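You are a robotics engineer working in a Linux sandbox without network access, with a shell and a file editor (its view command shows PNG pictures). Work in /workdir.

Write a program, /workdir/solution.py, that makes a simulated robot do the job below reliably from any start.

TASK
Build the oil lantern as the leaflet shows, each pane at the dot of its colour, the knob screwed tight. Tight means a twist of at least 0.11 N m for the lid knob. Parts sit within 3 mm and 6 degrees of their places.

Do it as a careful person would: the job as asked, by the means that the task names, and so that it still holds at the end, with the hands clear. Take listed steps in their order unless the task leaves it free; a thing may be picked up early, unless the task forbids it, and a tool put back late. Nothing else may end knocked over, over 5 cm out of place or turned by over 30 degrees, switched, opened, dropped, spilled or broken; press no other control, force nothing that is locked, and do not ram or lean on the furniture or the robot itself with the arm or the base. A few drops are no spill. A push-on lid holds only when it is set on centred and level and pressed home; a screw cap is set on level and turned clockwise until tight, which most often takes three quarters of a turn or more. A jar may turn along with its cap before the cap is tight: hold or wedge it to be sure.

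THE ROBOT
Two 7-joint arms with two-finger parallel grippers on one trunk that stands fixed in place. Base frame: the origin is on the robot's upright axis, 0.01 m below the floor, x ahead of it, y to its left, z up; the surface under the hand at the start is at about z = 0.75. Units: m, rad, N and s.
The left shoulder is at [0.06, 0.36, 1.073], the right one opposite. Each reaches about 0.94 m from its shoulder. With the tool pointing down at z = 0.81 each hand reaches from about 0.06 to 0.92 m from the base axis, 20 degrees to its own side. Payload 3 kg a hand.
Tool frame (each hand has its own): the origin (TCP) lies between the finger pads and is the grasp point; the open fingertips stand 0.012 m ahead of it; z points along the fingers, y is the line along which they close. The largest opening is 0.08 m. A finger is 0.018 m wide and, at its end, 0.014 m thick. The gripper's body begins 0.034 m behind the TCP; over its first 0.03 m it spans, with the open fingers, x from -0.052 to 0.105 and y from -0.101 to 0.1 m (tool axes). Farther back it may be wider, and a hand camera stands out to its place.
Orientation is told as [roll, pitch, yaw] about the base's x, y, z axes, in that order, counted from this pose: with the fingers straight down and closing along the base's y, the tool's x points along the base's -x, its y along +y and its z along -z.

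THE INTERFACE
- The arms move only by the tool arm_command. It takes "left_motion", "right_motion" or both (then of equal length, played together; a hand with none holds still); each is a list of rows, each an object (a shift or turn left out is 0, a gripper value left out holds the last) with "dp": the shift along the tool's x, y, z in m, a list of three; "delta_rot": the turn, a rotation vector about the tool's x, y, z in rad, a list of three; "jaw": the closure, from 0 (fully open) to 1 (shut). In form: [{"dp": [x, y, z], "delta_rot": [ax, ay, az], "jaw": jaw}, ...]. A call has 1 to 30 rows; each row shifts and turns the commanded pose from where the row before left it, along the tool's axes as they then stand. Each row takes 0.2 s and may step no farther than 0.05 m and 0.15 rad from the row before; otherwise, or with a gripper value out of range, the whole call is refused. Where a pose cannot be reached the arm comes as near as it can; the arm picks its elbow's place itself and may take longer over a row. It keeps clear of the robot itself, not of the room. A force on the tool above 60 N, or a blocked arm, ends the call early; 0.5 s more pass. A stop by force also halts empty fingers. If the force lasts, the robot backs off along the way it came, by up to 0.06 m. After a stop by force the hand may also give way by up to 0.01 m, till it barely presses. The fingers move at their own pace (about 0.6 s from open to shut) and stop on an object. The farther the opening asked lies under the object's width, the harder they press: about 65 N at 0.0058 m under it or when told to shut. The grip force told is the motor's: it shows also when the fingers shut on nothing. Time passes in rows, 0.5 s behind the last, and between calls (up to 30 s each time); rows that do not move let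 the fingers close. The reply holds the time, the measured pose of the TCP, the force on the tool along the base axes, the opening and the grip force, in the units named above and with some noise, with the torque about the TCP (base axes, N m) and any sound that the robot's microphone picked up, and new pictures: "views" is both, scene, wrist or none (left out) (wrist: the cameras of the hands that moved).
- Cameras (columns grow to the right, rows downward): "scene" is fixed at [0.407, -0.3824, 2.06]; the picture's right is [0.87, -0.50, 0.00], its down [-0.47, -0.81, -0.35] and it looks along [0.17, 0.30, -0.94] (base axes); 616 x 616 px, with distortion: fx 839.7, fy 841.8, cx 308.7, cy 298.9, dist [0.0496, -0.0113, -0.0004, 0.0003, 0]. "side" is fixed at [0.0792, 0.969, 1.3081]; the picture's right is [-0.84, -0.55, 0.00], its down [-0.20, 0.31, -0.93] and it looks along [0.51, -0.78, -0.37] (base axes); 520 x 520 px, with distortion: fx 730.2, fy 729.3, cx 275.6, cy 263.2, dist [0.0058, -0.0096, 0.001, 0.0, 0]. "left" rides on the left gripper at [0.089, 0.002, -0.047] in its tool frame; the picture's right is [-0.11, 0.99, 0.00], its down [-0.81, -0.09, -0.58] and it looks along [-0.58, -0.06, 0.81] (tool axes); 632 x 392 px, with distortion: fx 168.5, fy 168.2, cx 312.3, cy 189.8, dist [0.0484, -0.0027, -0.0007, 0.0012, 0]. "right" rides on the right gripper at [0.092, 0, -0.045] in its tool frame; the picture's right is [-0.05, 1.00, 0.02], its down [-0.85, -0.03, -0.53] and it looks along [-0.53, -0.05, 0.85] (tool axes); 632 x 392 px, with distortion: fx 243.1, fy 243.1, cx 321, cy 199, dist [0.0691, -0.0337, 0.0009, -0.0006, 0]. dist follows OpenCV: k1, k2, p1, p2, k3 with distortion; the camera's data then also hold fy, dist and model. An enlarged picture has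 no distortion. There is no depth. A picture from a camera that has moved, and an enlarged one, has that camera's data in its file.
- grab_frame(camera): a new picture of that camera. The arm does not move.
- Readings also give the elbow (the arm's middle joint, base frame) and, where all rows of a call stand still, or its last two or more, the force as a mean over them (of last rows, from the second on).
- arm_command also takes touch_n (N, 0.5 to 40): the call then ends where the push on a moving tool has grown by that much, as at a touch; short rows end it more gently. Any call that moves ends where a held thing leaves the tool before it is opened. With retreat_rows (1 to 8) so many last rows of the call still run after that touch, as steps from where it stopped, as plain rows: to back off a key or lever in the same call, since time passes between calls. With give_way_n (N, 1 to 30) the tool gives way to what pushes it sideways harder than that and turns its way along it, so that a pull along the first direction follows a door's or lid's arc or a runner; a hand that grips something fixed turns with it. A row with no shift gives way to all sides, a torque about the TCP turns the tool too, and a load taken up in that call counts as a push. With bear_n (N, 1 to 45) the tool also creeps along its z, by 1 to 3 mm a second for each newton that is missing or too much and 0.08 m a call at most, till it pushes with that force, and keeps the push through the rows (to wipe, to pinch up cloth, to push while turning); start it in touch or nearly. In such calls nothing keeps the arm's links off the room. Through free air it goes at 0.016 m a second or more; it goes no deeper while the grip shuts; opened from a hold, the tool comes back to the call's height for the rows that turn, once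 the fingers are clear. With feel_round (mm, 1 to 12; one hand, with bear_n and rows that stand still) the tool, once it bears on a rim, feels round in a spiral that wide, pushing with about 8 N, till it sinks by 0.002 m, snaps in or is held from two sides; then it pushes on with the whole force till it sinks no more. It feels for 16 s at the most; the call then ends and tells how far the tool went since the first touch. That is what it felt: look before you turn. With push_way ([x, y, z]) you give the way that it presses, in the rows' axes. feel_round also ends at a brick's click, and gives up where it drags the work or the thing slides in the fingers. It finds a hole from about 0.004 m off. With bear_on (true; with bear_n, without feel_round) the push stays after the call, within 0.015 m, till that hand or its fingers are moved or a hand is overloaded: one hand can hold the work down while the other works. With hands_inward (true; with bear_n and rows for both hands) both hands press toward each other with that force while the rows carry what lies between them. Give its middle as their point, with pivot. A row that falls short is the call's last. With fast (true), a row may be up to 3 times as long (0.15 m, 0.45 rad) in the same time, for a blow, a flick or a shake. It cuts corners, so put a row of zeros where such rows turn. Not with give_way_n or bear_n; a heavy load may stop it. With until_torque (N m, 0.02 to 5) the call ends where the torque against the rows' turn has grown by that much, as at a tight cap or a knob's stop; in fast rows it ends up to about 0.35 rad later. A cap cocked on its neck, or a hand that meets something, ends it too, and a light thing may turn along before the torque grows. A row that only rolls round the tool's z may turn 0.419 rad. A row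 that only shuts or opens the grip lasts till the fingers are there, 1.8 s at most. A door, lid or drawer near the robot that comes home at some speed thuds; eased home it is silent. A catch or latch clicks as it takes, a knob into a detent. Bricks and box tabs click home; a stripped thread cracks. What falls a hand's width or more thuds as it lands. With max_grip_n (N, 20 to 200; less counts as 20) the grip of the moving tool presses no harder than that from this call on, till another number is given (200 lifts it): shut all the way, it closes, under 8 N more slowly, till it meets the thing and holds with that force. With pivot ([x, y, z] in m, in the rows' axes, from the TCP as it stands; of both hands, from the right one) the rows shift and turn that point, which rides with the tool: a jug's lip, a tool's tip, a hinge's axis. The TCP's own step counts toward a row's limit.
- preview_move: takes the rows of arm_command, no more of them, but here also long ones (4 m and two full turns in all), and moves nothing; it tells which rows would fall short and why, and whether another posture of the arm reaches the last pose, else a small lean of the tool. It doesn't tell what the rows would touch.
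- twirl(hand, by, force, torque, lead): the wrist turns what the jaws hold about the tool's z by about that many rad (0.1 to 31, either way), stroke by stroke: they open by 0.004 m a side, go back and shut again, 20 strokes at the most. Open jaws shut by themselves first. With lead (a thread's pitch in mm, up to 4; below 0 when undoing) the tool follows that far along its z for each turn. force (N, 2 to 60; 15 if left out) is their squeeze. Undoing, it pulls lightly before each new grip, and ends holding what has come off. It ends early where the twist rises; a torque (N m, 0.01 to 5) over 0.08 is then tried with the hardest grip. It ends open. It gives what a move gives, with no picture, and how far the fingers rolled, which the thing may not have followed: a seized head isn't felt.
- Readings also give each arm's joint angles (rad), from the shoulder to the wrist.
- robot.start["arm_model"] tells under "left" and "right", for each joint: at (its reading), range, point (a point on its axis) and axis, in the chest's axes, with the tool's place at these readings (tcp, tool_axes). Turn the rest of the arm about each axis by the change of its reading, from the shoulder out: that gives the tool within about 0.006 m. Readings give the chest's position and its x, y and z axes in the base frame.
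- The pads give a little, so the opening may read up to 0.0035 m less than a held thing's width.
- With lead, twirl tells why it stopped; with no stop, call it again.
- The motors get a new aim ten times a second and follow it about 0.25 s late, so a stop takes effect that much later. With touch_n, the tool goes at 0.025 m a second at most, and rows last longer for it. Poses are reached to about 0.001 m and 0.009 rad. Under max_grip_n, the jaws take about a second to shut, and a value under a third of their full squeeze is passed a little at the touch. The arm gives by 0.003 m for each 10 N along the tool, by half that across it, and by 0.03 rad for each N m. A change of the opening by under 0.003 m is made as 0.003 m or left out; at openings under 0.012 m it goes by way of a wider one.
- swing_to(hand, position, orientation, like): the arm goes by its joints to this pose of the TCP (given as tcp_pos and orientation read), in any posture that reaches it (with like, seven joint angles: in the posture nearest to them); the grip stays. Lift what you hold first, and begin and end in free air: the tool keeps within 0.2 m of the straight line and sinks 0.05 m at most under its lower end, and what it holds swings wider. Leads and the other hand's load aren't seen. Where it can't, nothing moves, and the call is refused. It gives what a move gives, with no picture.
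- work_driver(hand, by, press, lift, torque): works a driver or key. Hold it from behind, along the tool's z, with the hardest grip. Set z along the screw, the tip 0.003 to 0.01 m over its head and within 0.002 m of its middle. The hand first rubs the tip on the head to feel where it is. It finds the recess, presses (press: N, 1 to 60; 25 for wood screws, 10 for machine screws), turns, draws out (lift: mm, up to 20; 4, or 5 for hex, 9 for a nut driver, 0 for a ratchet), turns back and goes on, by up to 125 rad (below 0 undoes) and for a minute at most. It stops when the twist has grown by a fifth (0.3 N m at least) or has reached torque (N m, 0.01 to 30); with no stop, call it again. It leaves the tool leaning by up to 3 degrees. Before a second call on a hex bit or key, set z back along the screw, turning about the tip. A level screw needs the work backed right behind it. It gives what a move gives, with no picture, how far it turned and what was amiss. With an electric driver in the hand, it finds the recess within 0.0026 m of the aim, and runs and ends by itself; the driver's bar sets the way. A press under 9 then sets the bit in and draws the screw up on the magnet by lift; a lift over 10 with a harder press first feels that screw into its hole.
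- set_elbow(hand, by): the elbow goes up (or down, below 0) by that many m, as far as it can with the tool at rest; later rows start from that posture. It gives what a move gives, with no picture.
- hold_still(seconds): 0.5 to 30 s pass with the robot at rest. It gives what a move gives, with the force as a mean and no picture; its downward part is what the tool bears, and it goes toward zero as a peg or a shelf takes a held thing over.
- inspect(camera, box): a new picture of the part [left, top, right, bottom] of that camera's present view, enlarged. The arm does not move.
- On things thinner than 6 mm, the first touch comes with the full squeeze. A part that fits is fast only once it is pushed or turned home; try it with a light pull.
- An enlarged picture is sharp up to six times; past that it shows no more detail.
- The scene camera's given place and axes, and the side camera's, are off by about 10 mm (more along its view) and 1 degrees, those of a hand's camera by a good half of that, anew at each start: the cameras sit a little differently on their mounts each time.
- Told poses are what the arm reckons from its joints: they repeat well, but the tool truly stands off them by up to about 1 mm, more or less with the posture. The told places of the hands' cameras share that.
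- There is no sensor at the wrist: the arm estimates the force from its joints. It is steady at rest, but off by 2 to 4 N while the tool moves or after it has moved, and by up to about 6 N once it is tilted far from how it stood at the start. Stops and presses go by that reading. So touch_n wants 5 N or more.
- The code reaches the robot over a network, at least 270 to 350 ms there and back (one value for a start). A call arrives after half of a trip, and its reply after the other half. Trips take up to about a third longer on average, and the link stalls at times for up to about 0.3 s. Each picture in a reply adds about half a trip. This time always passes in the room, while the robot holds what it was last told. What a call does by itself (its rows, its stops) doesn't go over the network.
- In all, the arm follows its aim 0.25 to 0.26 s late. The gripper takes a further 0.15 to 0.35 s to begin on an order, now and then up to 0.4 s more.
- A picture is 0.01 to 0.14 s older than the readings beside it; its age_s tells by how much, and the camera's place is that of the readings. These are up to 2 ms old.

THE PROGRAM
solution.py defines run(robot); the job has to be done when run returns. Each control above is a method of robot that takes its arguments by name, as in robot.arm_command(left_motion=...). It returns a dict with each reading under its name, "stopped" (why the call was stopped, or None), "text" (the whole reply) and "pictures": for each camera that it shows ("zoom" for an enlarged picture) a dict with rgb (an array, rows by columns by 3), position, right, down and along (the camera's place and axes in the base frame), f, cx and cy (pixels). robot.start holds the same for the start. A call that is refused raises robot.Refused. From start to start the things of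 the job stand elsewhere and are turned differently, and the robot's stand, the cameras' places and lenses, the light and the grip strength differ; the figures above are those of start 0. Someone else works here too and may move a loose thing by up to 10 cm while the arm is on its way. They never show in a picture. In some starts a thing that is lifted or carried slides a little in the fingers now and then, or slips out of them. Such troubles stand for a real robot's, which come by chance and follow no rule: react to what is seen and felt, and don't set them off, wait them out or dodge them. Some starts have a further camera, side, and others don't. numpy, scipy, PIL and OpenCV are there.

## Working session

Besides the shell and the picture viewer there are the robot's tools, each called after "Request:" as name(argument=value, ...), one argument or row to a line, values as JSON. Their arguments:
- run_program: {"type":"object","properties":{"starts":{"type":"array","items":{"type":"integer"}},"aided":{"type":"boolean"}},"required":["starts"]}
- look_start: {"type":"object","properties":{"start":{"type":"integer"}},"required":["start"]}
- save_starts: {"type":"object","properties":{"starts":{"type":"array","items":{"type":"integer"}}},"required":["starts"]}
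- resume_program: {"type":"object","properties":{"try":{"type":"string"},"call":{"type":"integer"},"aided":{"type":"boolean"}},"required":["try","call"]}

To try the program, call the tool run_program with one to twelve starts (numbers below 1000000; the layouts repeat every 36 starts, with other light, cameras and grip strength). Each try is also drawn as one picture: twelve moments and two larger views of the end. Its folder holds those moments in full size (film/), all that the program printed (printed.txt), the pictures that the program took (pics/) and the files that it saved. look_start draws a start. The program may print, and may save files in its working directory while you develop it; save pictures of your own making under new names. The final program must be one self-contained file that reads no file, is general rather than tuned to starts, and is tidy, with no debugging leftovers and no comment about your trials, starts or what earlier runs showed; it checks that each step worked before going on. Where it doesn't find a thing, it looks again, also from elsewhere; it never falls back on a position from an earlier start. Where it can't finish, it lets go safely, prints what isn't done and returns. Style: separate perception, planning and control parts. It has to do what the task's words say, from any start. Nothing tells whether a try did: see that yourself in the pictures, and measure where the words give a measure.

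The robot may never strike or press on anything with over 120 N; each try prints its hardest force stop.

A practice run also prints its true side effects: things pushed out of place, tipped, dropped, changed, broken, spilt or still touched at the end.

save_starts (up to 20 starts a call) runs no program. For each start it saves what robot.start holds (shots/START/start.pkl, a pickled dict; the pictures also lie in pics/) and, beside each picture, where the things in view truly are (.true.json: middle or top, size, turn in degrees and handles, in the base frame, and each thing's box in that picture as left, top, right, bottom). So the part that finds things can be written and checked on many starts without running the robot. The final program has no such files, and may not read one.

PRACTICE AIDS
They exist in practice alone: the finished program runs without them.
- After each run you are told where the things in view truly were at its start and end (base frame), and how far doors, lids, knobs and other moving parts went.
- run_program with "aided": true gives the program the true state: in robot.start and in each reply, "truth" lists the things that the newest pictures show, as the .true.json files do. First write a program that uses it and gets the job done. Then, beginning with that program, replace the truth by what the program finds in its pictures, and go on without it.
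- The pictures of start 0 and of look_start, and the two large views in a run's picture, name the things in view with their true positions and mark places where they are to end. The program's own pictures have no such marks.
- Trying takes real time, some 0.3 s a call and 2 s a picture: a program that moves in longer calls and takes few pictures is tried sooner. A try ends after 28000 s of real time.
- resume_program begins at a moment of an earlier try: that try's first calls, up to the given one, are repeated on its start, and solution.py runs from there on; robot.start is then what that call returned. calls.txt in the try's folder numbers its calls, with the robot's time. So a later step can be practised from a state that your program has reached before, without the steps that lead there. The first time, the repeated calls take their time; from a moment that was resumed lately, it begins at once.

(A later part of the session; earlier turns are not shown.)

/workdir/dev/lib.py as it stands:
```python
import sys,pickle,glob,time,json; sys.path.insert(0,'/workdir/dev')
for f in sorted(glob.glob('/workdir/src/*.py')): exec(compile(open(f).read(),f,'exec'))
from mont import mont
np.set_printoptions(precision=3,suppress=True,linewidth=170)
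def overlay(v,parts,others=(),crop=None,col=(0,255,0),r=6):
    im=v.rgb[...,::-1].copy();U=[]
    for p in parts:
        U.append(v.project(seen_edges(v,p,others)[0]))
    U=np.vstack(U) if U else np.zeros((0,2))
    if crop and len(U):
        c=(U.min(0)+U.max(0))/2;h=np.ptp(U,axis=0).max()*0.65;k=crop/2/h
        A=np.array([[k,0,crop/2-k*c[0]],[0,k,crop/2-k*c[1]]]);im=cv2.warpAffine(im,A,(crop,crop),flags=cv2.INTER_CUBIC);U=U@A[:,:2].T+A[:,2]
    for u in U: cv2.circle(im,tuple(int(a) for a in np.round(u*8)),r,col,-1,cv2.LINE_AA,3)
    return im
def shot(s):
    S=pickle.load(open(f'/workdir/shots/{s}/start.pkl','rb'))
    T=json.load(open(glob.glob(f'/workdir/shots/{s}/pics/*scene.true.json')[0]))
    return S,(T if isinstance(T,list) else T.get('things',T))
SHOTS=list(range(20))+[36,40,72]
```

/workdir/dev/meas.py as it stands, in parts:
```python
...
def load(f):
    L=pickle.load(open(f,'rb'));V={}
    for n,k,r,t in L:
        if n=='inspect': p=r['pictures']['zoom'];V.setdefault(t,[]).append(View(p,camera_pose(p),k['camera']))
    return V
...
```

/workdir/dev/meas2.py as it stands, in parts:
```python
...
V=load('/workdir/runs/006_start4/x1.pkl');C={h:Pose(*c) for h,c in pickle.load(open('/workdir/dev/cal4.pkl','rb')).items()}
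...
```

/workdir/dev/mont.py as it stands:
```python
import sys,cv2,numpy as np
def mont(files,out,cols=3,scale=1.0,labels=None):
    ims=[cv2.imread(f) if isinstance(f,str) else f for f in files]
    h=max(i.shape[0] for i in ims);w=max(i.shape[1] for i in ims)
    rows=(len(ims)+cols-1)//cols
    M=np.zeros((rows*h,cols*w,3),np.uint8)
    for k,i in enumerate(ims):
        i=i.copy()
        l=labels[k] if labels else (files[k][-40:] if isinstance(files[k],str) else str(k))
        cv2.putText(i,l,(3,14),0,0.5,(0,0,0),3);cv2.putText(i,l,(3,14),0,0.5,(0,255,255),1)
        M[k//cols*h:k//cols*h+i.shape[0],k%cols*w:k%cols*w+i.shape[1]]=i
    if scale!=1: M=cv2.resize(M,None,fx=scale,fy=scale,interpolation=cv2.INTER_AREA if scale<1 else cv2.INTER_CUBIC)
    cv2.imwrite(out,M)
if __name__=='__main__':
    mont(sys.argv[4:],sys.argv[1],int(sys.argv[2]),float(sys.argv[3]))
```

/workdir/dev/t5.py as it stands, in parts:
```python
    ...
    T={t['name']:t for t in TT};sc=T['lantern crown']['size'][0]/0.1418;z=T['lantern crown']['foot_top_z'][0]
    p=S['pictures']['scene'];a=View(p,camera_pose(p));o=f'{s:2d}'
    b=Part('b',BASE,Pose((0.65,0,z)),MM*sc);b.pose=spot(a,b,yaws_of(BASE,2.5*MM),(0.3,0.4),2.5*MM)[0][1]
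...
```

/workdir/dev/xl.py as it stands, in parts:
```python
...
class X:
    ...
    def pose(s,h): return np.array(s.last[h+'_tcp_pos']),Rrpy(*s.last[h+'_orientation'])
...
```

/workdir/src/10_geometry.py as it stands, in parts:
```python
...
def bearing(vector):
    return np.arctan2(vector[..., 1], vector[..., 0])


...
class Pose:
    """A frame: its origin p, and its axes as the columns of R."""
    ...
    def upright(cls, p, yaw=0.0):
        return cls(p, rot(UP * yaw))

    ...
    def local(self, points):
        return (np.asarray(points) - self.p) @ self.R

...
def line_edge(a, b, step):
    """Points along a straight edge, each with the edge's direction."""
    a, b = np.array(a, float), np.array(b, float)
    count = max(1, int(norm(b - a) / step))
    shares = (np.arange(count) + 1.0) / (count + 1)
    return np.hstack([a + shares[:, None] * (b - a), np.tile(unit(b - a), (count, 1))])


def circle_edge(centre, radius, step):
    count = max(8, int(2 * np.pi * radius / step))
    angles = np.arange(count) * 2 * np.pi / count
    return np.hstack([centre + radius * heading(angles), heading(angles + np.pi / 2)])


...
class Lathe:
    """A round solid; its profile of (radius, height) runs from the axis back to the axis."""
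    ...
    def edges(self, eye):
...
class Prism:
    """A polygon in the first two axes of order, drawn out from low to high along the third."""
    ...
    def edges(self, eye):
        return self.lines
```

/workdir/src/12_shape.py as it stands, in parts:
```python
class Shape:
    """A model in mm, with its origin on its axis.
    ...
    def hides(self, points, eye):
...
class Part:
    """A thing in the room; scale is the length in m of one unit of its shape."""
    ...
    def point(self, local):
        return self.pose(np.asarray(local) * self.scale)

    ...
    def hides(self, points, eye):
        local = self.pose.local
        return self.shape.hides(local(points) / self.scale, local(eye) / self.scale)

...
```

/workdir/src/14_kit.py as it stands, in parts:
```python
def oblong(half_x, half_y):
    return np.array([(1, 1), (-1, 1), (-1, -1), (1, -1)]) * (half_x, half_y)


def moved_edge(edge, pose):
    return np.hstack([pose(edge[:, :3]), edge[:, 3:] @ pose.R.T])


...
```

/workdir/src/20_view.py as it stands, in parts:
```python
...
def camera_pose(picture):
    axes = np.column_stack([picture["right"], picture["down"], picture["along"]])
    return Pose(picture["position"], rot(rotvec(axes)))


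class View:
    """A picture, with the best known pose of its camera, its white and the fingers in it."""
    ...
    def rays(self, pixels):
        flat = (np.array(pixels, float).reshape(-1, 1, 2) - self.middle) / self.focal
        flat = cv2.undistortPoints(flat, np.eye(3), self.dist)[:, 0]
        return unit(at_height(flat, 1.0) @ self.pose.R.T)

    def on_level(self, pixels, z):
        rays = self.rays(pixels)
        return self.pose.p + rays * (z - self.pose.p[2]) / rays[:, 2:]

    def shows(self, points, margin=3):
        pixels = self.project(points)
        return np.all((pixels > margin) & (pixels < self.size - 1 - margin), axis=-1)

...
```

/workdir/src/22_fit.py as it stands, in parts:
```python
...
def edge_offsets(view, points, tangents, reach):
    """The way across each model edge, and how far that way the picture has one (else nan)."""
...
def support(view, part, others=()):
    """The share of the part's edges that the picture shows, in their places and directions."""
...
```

View /workdir/view/a.png

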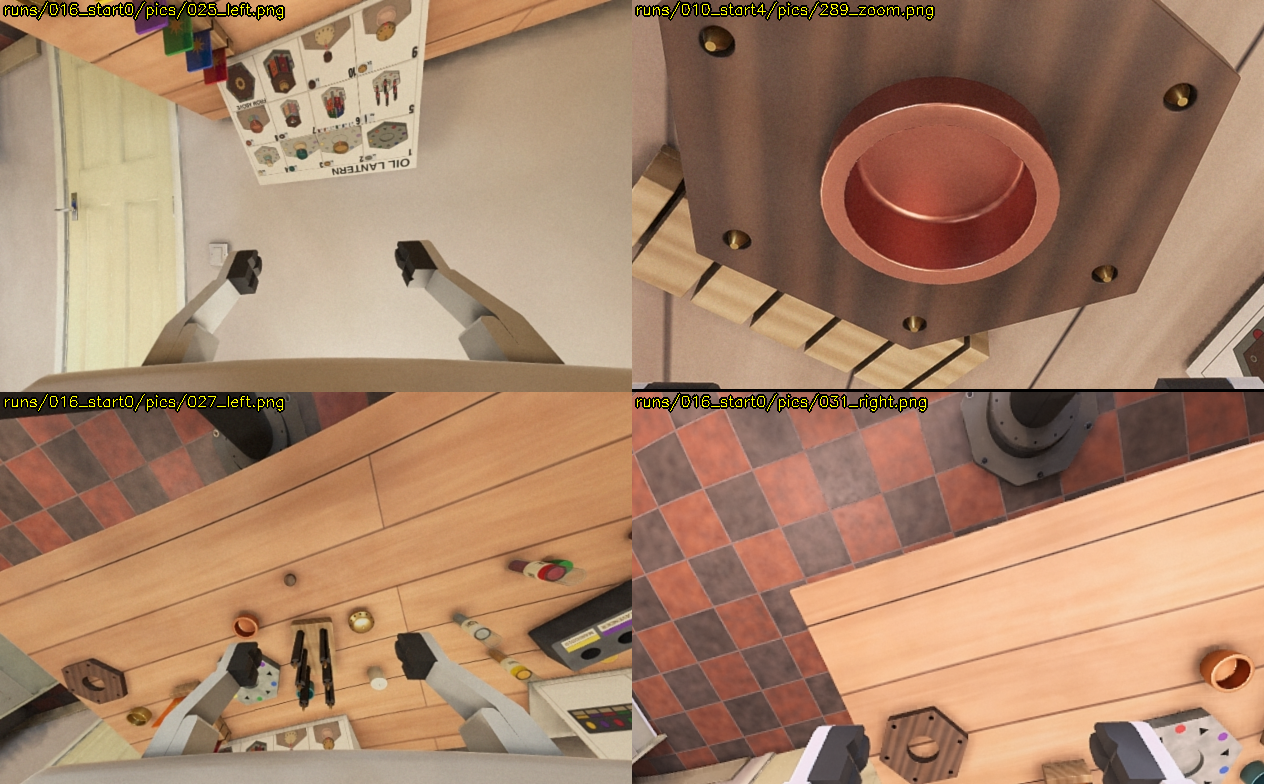

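```bash
cd /workdir; sed -n 1,200p dev/meas.py | grep -n "def genfit" -A32; python -c "
import pickle,numpy as np
np.set_printoptions(precision=3,suppress=True)
import sys; sys.path.insert(0,'dev')
L=pickle.load(open('runs/006_start4/x1.pkl','rb'))
print([(i,t) for i,(n,k,r,t) in enumerate(L) if n in('inspect','grab_frame')])
"; tail -30 dev/meas2.py
```

```text
22:def genfit(views,model,x0,sig,Ls=(4,3,2,1.5,1,0.7,0.5,0.5),camfun=None,draw=None):
23-    """model(x)->(pose,solids,marks) in mm"""
24-    x=np.array(x0,float);sig=np.array(sig,float)
25-    def pts(x,v,eye=None):
26-        pose,solids,marks=model(x)
27-        vp=v.pose if camfun is None else v.pose@camfun(x)
28-        eye=pose.local(vp.p)/MM
29-        E=np.vstack([s.edges(eye) for s in solids]+marks)
30-        return pose(E[:,:3]*MM),E[:,3:]@pose.R.T,E,eye,solids,vp
31-    for L in Ls:
32-        J=[];r=[];D=[]
33-        for v in views:
34-            P,T,E,eye,solids,vp=pts(x,v);vis=visible(solids,E,eye)
35-            w=View(v.picture,vp);w.kept=v.kept
36-            n,off,ok=offsets(w,P,T,L*MM);ok&=vis
37-            cols=[]
38-            for j in range(len(x)):
39-                for h in(1e-5,-1e-5):
40-                    x2=x.copy();x2[j]+=h;q=pts(x2,v)
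41-                    if len(q[0])==len(P): break
42-                cols.append(((vp(q[5].local(q[0]))-P)*n).sum(1)/h)
43-            J.append(np.array(cols).T[ok]/MM);r.append(off[ok]/MM);D.append((w,P[vis],(P+n*off[:,None])[ok]))
44-        rs=r;J=np.vstack(J);r=np.concatenate(r);dx=np.zeros(len(x))
45-        for s in np.geomspace(L/2,max(L/8,0.12),8):
46-            w=1/(1+((r-J@dx)/s)**2)**2/0.3**2
47-            H=J.T@(J*w[:,None])+np.diag(1/sig**2)
48-            dx=np.linalg.solve(H,J.T@(w*r)-(x-x0)/sig**2)
49-        x+=dx
50-    print(x,'n',len(r),'med',np.median(abs(r)).round(3))
51-    if draw is not None:
52-        for w,P,Q in D:
53-            im=w.rgb[...,::-1].copy()
54-            for u in w.project(P): cv2.circle(im,tuple(np.round(u*8).astype(int)),8,(0,255,0),-1,cv2.LINE_AA,3)
[(2, 'cal_right'), (4, 'cal_right'), (6, 'cal_right'), (9, 'cal_right'), (11, 'cal_right'), (13, 'cal_right'), (16, 'pane'), (18, 'pane'), (20, 'pane'), (22, 'pane'), (26, 'pane2'), (28, 'pane2'), (30, 'pane2'), (34, 'crown'), (36, 'crown'), (38, 'crown'), (40, 'crown'), (44, 'candle'), (46, 'candle'), (48, 'candle'), (52, 'cal_left'), (54, 'cal_left'), (56, 'cal_left'), (59, 'cal_left'), (61, 'cal_left'), (63, 'cal_left'), (66, 'posttop'), (68, 'posttop'), (70, 'posttop'), (72, 'posttop'), (76, 'rack'), (78, 'rack'), (82, 'lid'), (84, 'lid'), (86, 'lid'), (90, 'dish'), (92, 'dish'), (94, 'dish'), (98, 'cup'), (100, 'cup'), (102, 'cup'), (106, 'knob'), (108, 'knob'), (110, 'knob'), (114, 'chim'), (116, 'chim'), (118, 'chim')]
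  run('cup',cupm,[685,204,761,22,19,22,19],[3]*7)
  run('candle',cyl,[800,-356,766,18,27],[3]*5)
  k=tri(V['knob'],[((682-474)/.75,(1030-876)/.75),((1197-948)/.75,(1037-876)/.75),((1657-1422)/.75,(1076-876)/.75)]);print(k)
  run('knob',cyl,[*k,11.5,k[2]-739],[3]*5)
  k=tri(V['chim'],[(245/.75,(1356-1168)/.75),((700-474)/.75,(1346-1168)/.75),((1195-948)/.75,(1378-1168)/.75)]);print(k)
  run('chim',chim,[*k,26,21,k[2]-739,18,23,12],[3]*9,k=[0,2])
  def crown(x): R,r,rp,rh,H=x[4:9];return Pose.upright(x[:3]*MM,x[3]*DEG),[Prism(ring(6,R),-H,0,5)],[circle_edge(np.zeros(3),r,3)]+[circle_edge(np.r_[c,0],rh,2) for c in ring(6,rp)]
  run('crown',crown,[497,-344,749,-115,71,23,58,3.5,10],[3]*9)
  def post(x):
    R,g,w,pr,ph,pt,pH=x[4:11];o=[]
    for a in np.arange(3)*120*DEG:
        M=rot(UP*a)[:2,:2];e=np.sqrt(R*R-w*w)
        o+=[M@q for q in[(e,-w),(g,-w),(g,w),(e,w)]]+[M@(R*heading(np.array(b*DEG))[:2]) for b in(45,75)]
    return Pose.upright(x[:3]*MM,x[3]*DEG),[Prism(o,-78,0,1,6),Lathe([(0,0),(pr,0),(pr,ph),(pt,pH),(0,pH)],1,smooth=(2,))],[]
  run('posttop',post,[630,102,837,-31,9.5,4.5,2,2.9,9,1,14],[2,2,2,5]+[1]*7,k=[0,1,3],Ls=(2,2,1.5,1,.7,.5,.4))
  def pane(x):
    W,T,H,c=x[6:10];o=[(-W+c,0),(W-c,0),(W,-c),(W,-55),(-W,-55),(-W,-c)]
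    return Pose.upright(x[:3]*MM,x[3]*DEG)@Pose(R=rot(np.r_[x[4:6],0]*DEG)),[Prism(o,-T,T,2.5,1,order=(0,2,1))],[]
  run('pane',pane,[516,-187,821,53,0,0,24.7,1.5,77,2],[3,3,3,2,3,1,1,1,1,1],k=[1])
  run('pane2',pane,[650,-287,821,53,0,0,24.7,1.5,77,2],[3,3,3,2,3,1,1,1,1,1],k=[])
  def lid(x):
    R,h,rd,zd,dd,sl,sr,z0,z1=x[4:13];m=[]
    for a in np.arange(12)*30*DEG:
        P=Pose.upright((0,0,0),a)@Pose((rd,0,zd),rot(EY*sl*DEG));e=circle_edge(np.zeros(3),dd,1.3);m.append(np.c_[P(e[:,:3]),e[:,3:]@P.R.T])
    return Pose.upright(x[:3]*MM,x[3]*DEG),[Lathe([(0,-h),(R,-h),(R,0),(0,0)],2.5),Lathe([(0,z0),(sr,z0),(sr,z1),(0,z1)],1)],m
  k=tri(V['lid'],[(230/.75,(508-292)/.75),((710-474)/.75,(498-292)/.75),((1169-948)/.75,(505-292)/.75)]);print('stud top',k)
  k2=tri(V['lid'],[(230/.75,(490-292)/.75),((708-474)/.75,(480-292)/.75),((1170-948)/.75,(486-292)/.75)]);print('stud foot',k2)
  d=V['lid'][0].on_level([(205/.75,(390-292)/.75)],.753)[0]/MM;print(d-k)
  run('lid',lid,[k[0],k[1],750,bearing(d-k)/DEG,26,4,23,3,1.8,45,2.3,k2[2]-750,k[2]-750],[2,2,4,5,2,2,2,2,1,10,1,3,3],k=[0],Ls=(3,2,2,1.5,1,.7,.5,.4))
  mont(dr,'/workdir/view/m1.png',3,1)
```

```bash
cd /workdir; head -22 dev/meas2.py; python -c "
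import pickle;print(pickle.load(open('dev/cal4.pkl','rb')))" 2>&1 | tail -3; P=runs/006_start4/pics; python dev/mont.py view/a.png 3 0.8 $P/076_zoom.png $P/078_zoom.png $P/066_zoom.png $P/082_zoom.png $P/084_zoom.png $P/086_zoom.png $P/106_zoom.png $P/108_zoom.png $P/110_zoom.png $P/016_zoom.png $P/018_zoom.png $P/020_zoom.png || ls $P | head -50
```

```text
from meas import *
V=load('/workdir/runs/006_start4/x1.pkl');C={h:Pose(*c) for h,c in pickle.load(open('/workdir/dev/cal4.pkl','rb')).items()}
for vs in V.values():
    for v in vs: v.pose=v.pose@C[v.camera]
def tri(vs,px):
    A=0;b=0
    for v,u in zip(vs,px):
        d=v.rays([u])[0];M=np.eye(3)-np.outer(d,d);A=A+M;b=b+M@v.pose.p
    return np.linalg.solve(A,b)/MM
if __name__=='__main__':
  dr=[]
  def cupm(x): R,r,H,f=x[3:7];return Pose(x[:3]*MM),[Lathe([(0,-H),(R,-H),(R,0),(r,0),(r,-f),(0,-f)],2.5)],[]
  def cyl(x): R,H=x[3:5];return Pose(x[:3]*MM),[Lathe([(0,-H),(R,-H),(R,0),(0,0)],2)],[]
  def chim(x): R,r,H,f,r2,h2=x[3:9];return Pose(x[:3]*MM),[Lathe([(0,-H),(r2,-H),(r2,-h2),(R,-h2),(R,0),(r,0),(r,-f),(0,-f)],2.5)],[]
  def run(tag,m,x0,sig,k=0,**kw):
    d=[];print(tag,end=' ');genfit(V[tag],m,np.array(x0,float)+np.random.default_rng(0).random(len(x0))*0.01,sig,draw=d,**kw);dr.extend(d[i] for i in np.atleast_1d(k))
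  run('dish',cupm,[801,47,754,26,23,15,12],[3]*7)
  run('cup',cupm,[685,204,761,22,19,22,19],[3]*7)
  run('candle',cyl,[800,-356,766,18,27],[3]*5)
  k=tri(V['knob'],[((682-474)/.75,(1030-876)/.75),((1197-948)/.75,(1037-876)/.75),((1657-1422)/.75,(1076-876)/.75)]);print(k)
  run('knob',cyl,[*k,11.5,k[2]-739],[3]*5)
  k=tri(V['chim'],[(245/.75,(1356-1168)/.75),((700-474)/.75,(1346-1168)/.75),((1195-948)/.75,(1378-1168)/.75)]);print(k)
       [-0.00649673, -0.00835527,  0.99994399]])), 'left': (array([-0.00044178, -0.00217642,  0.00254696]), array([[ 0.99958696,  0.02270231,  0.01762133],
       [-0.02284133,  0.99970923,  0.00772858],
       [-0.01744075, -0.00812788,  0.99981486]]))}
000_left.json
000_left.png
000_right.json
000_right.png
000_scene.json
000_scene.png
000_side.json
000_side.png
002_zoom.json
002_zoom.png
005_zoom.json
005_zoom.png
007_zoom.json
007_zoom.png
011_zoom.json
011_zoom.png
014_zoom.json
014_zoom.png
016_zoom.json
016_zoom.png
020_zoom.json
020_zoom.png
022_zoom.json
022_zoom.png
025_zoom.json
025_zoom.png
027_zoom.json
027_zoom.png
032_zoom.json
032_zoom.png
034_zoom.json
034_zoom.png
037_zoom.json
037_zoom.png
042_zoom.json
042_zoom.png
044_zoom.json
044_zoom.png
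047_zoom.json
047_zoom.png
049_zoom.json
049_zoom.png
054_zoom.json
054_zoom.png
057_zoom.json
057_zoom.png
059_zoom.json
059_zoom.png
065_zoom.json
065_zoom.png[ WARN:0@0.021] global loadsave.cpp:275 findDecoder imread_('runs/006_start4/pics/078_zoom.png'): can't open/read file: check file path/integrity
[ WARN:0@0.021] global loadsave.cpp:275 findDecoder imread_('runs/006_start4/pics/066_zoom.png'): can't open/read file: check file path/integrity
[ WARN:0@0.032] global loadsave.cpp:275 findDecoder imread_('runs/006_start4/pics/084_zoom.png'): can't open/read file: check file path/integrity
[ WARN:0@0.032] global loadsave.cpp:275 findDecoder imread_('runs/006_start4/pics/086_zoom.png'): can't open/read file: check file path/integrity
[ WARN:0@0.042] global loadsave.cpp:275 findDecoder imread_('runs/006_start4/pics/108_zoom.png'): can't open/read file: check file path/integrity
[ WARN:0@0.042] global loadsave.cpp:275 findDecoder imread_('runs/006_start4/pics/110_zoom.png'): can't open/read file: check file path/integrity
[ WARN:0@0.054] global loadsave.cpp:275 findDecoder imread_('runs/006_start4/pics/018_zoom.png'): can't open/read file: check file path/integrity
Traceback (most recent call last):
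  File "/workdir/dev/mont.py", line 15, in <module>
    mont(sys.argv[4:],sys.argv[1],int(sys.argv[2]),float(sys.argv[3]))
    ~~~~^^^^^^^^^^^^^^^^^^^^^^^^^^^^^^^^^^^^^^^^^^^^^^^^^^^^^^^^^^^^^^
  File "/workdir/dev/mont.py", line 4, in mont
    h=max(i.shape[0] for i in ims);w=max(i.shape[1] for i in ims)
  File "/workdir/dev/mont.py", line 4, in <genexpr>
    h=max(i.shape[0] for i in ims);w=max(i.shape[1] for i in ims)
          ^^^^^^^
AttributeError: 'NoneType' object has no attribute 'shape'
```

```bash
cd /workdir/dev; cat > t6.py <<'E'
from meas2 import *
D=[v.rgb[...,::-1] for t,k in (('rack',(0,1)),('posttop',(0,)),('lid',(0,1,2)),('knob',(0,1,2)),('pane',(0,1,2))) for v in [V[t][i] for i in k]]
mont(D,'/workdir/view/a.png',3,0.8)
E
python t6.py
```

```text
Traceback (most recent call last):
  File "/workdir/dev/t6.py", line 1, in <module>
    from meas2 import *
  File "/workdir/dev/meas2.py", line 4, in <module>
    for v in vs: v.pose=v.pose@C[v.camera]
                                 ^^^^^^^^
AttributeError: 'View' object has no attribute 'camera'
```

View /workdir/view/a.png

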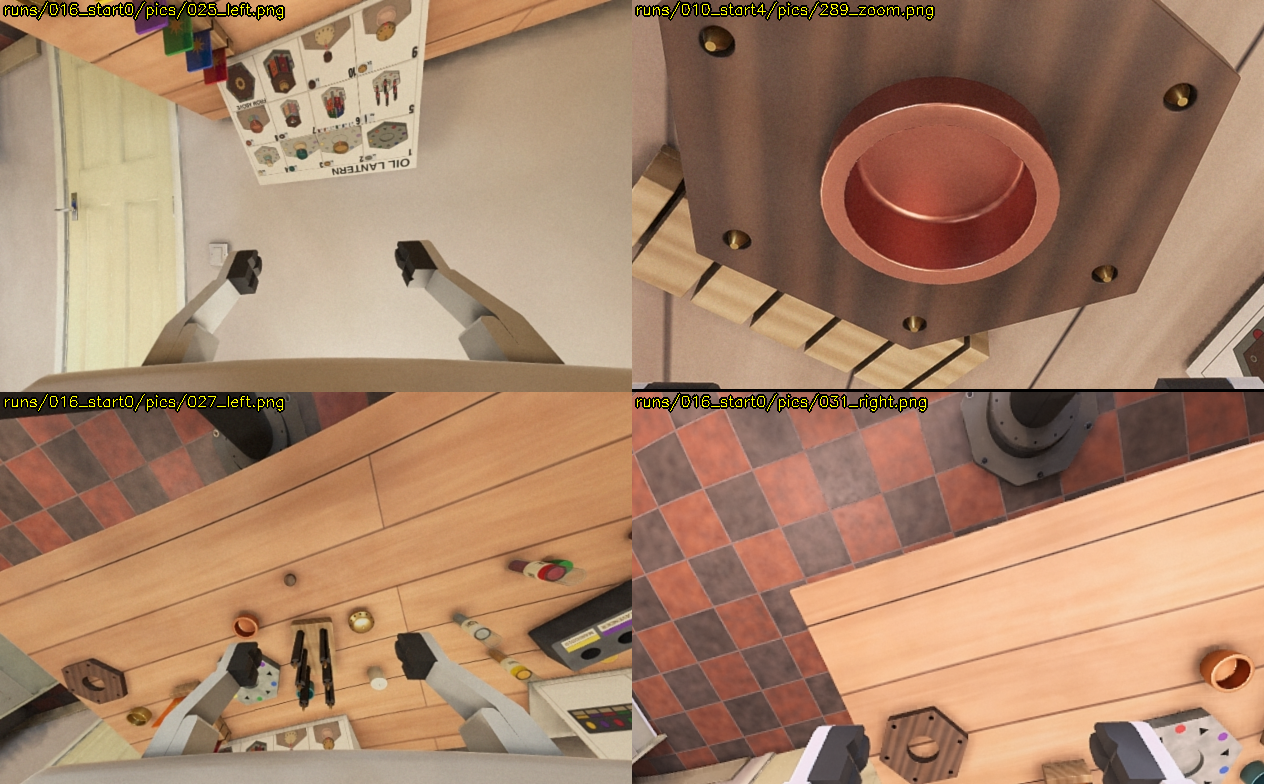

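```bash
cd /workdir/dev; cat >> lib.py <<'E'
def load4(path):
    C={h:Pose(*c) for h,c in pickle.load(open('/workdir/dev/cal4.pkl','rb')).items()};V={}
    for n,k,r,t in pickle.load(open(path,'rb')):
        if n in('inspect','grab_frame'):
            p=list(r['pictures'].values())[0];v=View(p,camera_pose(p)@C.get(k['camera'],Pose()));v.truth=r.get('truth');v.camera=k['camera'];V.setdefault(t,[]).append(v)
    return V
def genfit(views,model,x0,sig,Ls=(4,3,2,1.5,1,0.7,0.5,0.5),others=()):
    """model(x)->Part"""
    x0=np.array(x0,float)+np.random.default_rng(0).random(len(x0))*0.01;x=x0.copy();sig=np.array(sig,float)
    def pts(p,v):
        E=p.shape.edges(p.pose.local(v.pose.p)/p.scale);return p.point(E[:,:3]),E[:,3:]@p.pose.R.T
    for L in Ls:
        J=[];r=[];p=model(x);Q=[model(x+1e-5*e) for e in np.eye(len(x))]
        for v in views:
            P,T=pts(p,v);n,off=edge_offsets(v,P,T,L*MM);ok=np.isfinite(off)&v.shows(P,5)
            for o in (p,*others,*v.fingers): ok&=~o.hides(P,v.pose.p)
            J.append(np.array([((pts(q,v)[0]-P)*n).sum(1)/1e-5 for q in Q]).T[ok]/MM);r.append(off[ok]/MM)
        J=np.vstack(J);r=np.concatenate(r);dx=np.zeros(len(x))
        for s in np.geomspace(L/2,max(L/8,0.12),8):
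            w=1/(1+((r-J@dx)/s)**2)**2/0.3**2
            dx=np.linalg.solve(J.T@(J*w[:,None])+np.diag(1/sig**2),J.T@(w*r)-(x-x0)/sig**2)
        x+=dx
    print(x,'n',len(r),'med',np.median(abs(r)).round(3),'support',[round(support(v,model(x),others),2) for v in views]);return model(x)
def tri(vs,px):
    A=0;b=0
    for v,u in zip(vs,px):
        d=v.rays([u])[0];M=np.eye(3)-np.outer(d,d);A=A+M;b=b+M@v.pose.p
    return np.linalg.solve(A,b)/MM
E
cat > t6.py <<'E'
from lib import *
V=load4('/workdir/runs/006_start4/x1.pkl')
D=[v.rgb[...,::-1] for t,k in (('rack',(0,1)),('posttop',(0,)),('lid',(0,1,2)),('knob',(0,1,2)),('pane',(0,1,2))) for v in [V[t][i] for i in k]]
mont(D,'/workdir/view/a.png',3,0.8)
E
python t6.py
```

```text
(no output)
```

View /workdir/view/a.png

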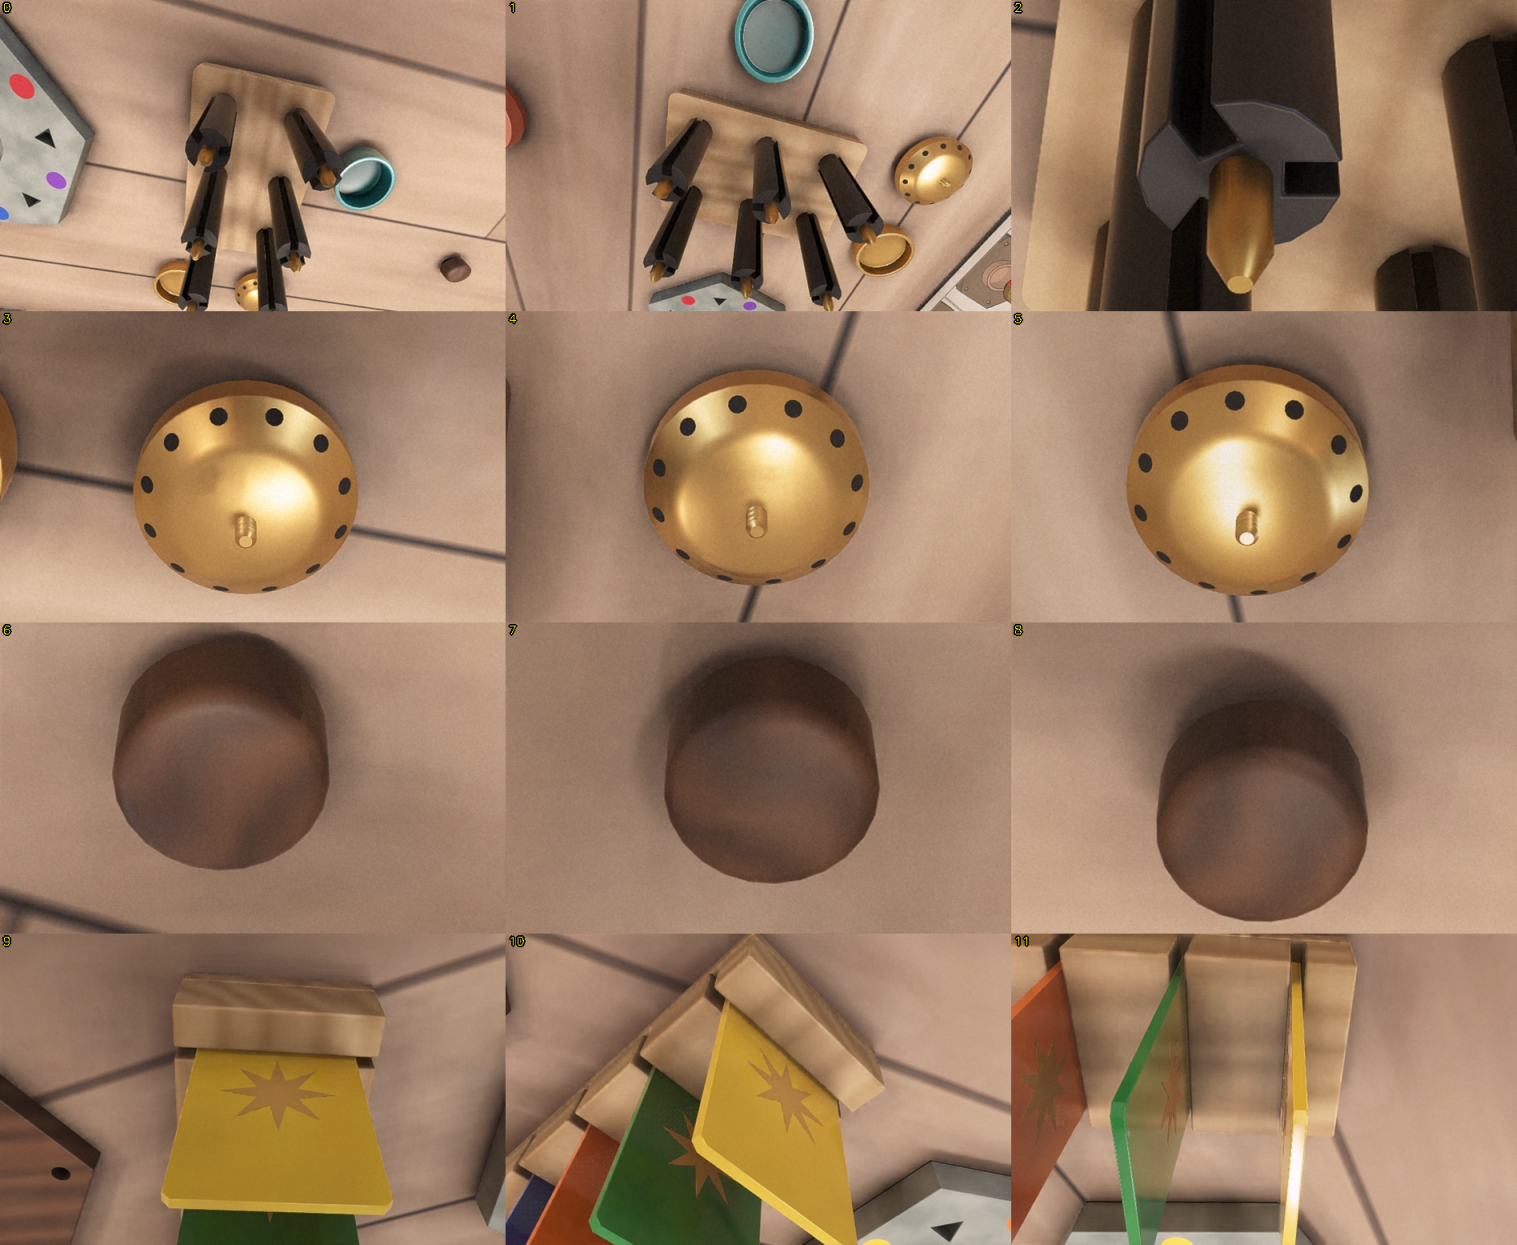

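```bash
cd /workdir/dev; cat > t6.py <<'E'
from lib import *
V=load4('/workdir/runs/006_start4/x1.pkl');D=[]
posts=[Part('p',POST,Pose.upright(np.array([x,y,758.5])*MM,a*DEG)) for x,y,a in [(722.5,83.7,84),(630.6,101.9,-31.5),(676.5,92.7,169),(732.5,131.7,-171),(686.5,140.7,62),(640.5,149.7,-158)]]
panes=[Part('p',PANE,Pose.upright(np.array([x,y,743.5])*MM,53*DEG)) for n,x,y,a in [('yellow',515.7,-187.3,-124.3),('green',542.2,-207.2,-64.3),('orange',569,-227.2,175.7),('blue',595.8,-247.2,-4.3),('red',622.7,-267.3,115.7),('purple',649.7,-287.4,55.7)]]
def rack(x): return Part('r',Shape([Prism(oblong(x[3],x[4]),0,x[5],6)]),Pose.upright(np.r_[x[:2],739]*MM,x[2]*DEG))
p=genfit(V['rack']+V['posttop'],rack,[681.5,116.7,-11.3,67,45,19.5],[2,2,2,8,8,1],Ls=(10,8,5,3,2,1,.7),others=posts);D+=[overlay(v,[p],posts) for v in V['rack']]
def prack(x): return Part('r',Shape([Prism(oblong(x[3],x[4]),0,x[5],6)],[line_edge((-x[3],y+s*x[6],x[5]),(x[3],y+s*x[6],x[5]),6) for y in RACKED_PANES[:,1] for s in(-1,1)]),Pose.upright(np.r_[x[:2],738.7]*MM,x[2]*DEG))
p=genfit(V['pane']+V['pane2'],prack,[582.5,-237.2,53.2,31,101,25,2],[2,2,2,8,8,5,1],Ls=(8,6,5,3,2,1,.7),others=panes);D+=[overlay(v,[p],panes) for v in V['pane']+V['pane2'][:1]]
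def lid(x):
    R,h,rd,zd,dd,sl,sr,z0,z1=x[3:12]
    m=[moved_edge(circle_edge(np.zeros(3),dd,1.3),Pose.upright((0,0,0),a)@Pose((rd,0,zd),rot(EY*sl*DEG))) for a in np.arange(12)*30*DEG]
    return Part('l',Shape([Lathe([(0,5.8),(R,5.8),(R,h),(19.6,20.3),(10,24.2),(sr,z0),(sr,z1),(0,z1)],2,smooth=(3,4))],m),Pose.upright(np.r_[x[:2],739.4]*MM,x[2]*DEG))
k=tri(V['lid'],[(230/.75,(508-292)/.75),((710-474)/.75,(498-292)/.75),((1169-948)/.75,(505-292)/.75)]);print('stud top',k)
d=V['lid'][0].on_level([(205/.75,(390-292)/.75)],.756)[0]/MM
p=genfit(V['lid'],lid,[k[0],k[1],bearing(d-k)/DEG,26.1,14.2,23,17,1.8,45,2.3,25.2,32.6],[2,2,5,1,1,2,2,1,10,.5,2,2],Ls=(3,2,2,1.5,1,.7,.5,.4));D+=[overlay(v,[p]) for v in V['lid']]
def knob(x): return Part('k',Shape([Lathe([(0,0),(7.3,0),(7.3,3.5),(x[2],x[3]),(x[6],x[4]),(0,x[5])],1.5)]),Pose.upright(np.r_[x[:2],739.4]*MM))
p=genfit(V['knob'],knob,[784.2,318.2,11.4,5,16,18.3,11.4],[2,2,.5,2,2,1,.5],Ls=(3,2,2,1.5,1,.7,.5,.4));D+=[overlay(v,[p]) for v in V['knob']]
mont(D,'/workdir/view/a.png',3,0.8)
E
python t6.py; python - <<'E'
import pickle
for f in ('010','011','015'):
  L=pickle.load(open(f'/workdir/runs/{f}_start4/x1.pkl','rb'));seen={}
  for n,k,r,t in L:
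    for x in r.get('truth') or []: seen[x['name']]=x['size']
  print(seen)
E
```

```text
[681.432 116.865 -10.479  67.869  43.871  20.312] n 160 med 0.091 support [np.float64(0.51), np.float64(0.67), 0.0, 0.0, 0.0, 0.0]
[ 582.747 -237.41    53.229   31.49   100.483   23.423    2.345] n 498 med 0.115 support [np.float64(0.82), np.float64(0.77), np.float64(0.68), np.float64(0.78), np.float64(0.8), np.float64(0.84), np.float64(0.86)]
stud top [813.552 126.976 771.968]
[ 813.627  126.869 -165.801   26.069   14.89    23.141   17.988    1.927   41.505    1.512   24.021   32.439] n 719 med 0.106 support [np.float64(0.9), np.float64(0.85), np.float64(0.66)]
[784.393 318.317  11.624   5.639  15.547  18.309  11.508] n 223 med 0.08 support [np.float64(0.51), np.float64(0.82), np.float64(0.83)]
{'grooved post': [0.018, 0.018, 0.105], 'red pane': [0.049, 0.003, 0.077], 'orange pane': [0.049, 0.003, 0.077], 'yellow pane': [0.049, 0.003, 0.077], 'green pane': [0.049, 0.003, 0.077], 'blue pane': [0.049, 0.003, 0.077], 'purple pane': [0.049, 0.003, 0.077], 'drip dish': [0.052, 0.052, 0.015], 'candle cup': [0.044, 0.044, 0.022], 'votive candle': [0.036, 0.036, 0.033], 'lantern crown': [0.142, 0.123, 0.01]}
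{'grooved post': [0.018, 0.018, 0.105], 'red pane': [0.049, 0.003, 0.077], 'orange pane': [0.049, 0.003, 0.077], 'yellow pane': [0.049, 0.003, 0.077], 'green pane': [0.049, 0.003, 0.077], 'purple pane': [0.049, 0.003, 0.077], 'drip dish': [0.052, 0.052, 0.015], 'candle cup': [0.044, 0.044, 0.022], 'votive candle': [0.036, 0.036, 0.033], 'lantern crown': [0.142, 0.123, 0.01], 'oil bowl': [0.054, 0.053, 0.022]}
{'grooved post': [0.018, 0.018, 0.105], 'red pane': [0.049, 0.003, 0.077], 'orange pane': [0.049, 0.003, 0.077], 'yellow pane': [0.049, 0.003, 0.077], 'green pane': [0.049, 0.003, 0.077], 'blue pane': [0.049, 0.003, 0.077], 'purple pane': [0.049, 0.003, 0.077], 'lantern crown': [0.142, 0.123, 0.01], 'oil bowl': [0.054, 0.053, 0.022], 'pierced lid': [0.052, 0.052, 0.033], 'lid knob': [0.023, 0.023, 0.018], 'lantern base': [0.168, 0.146, 0.017]}
```

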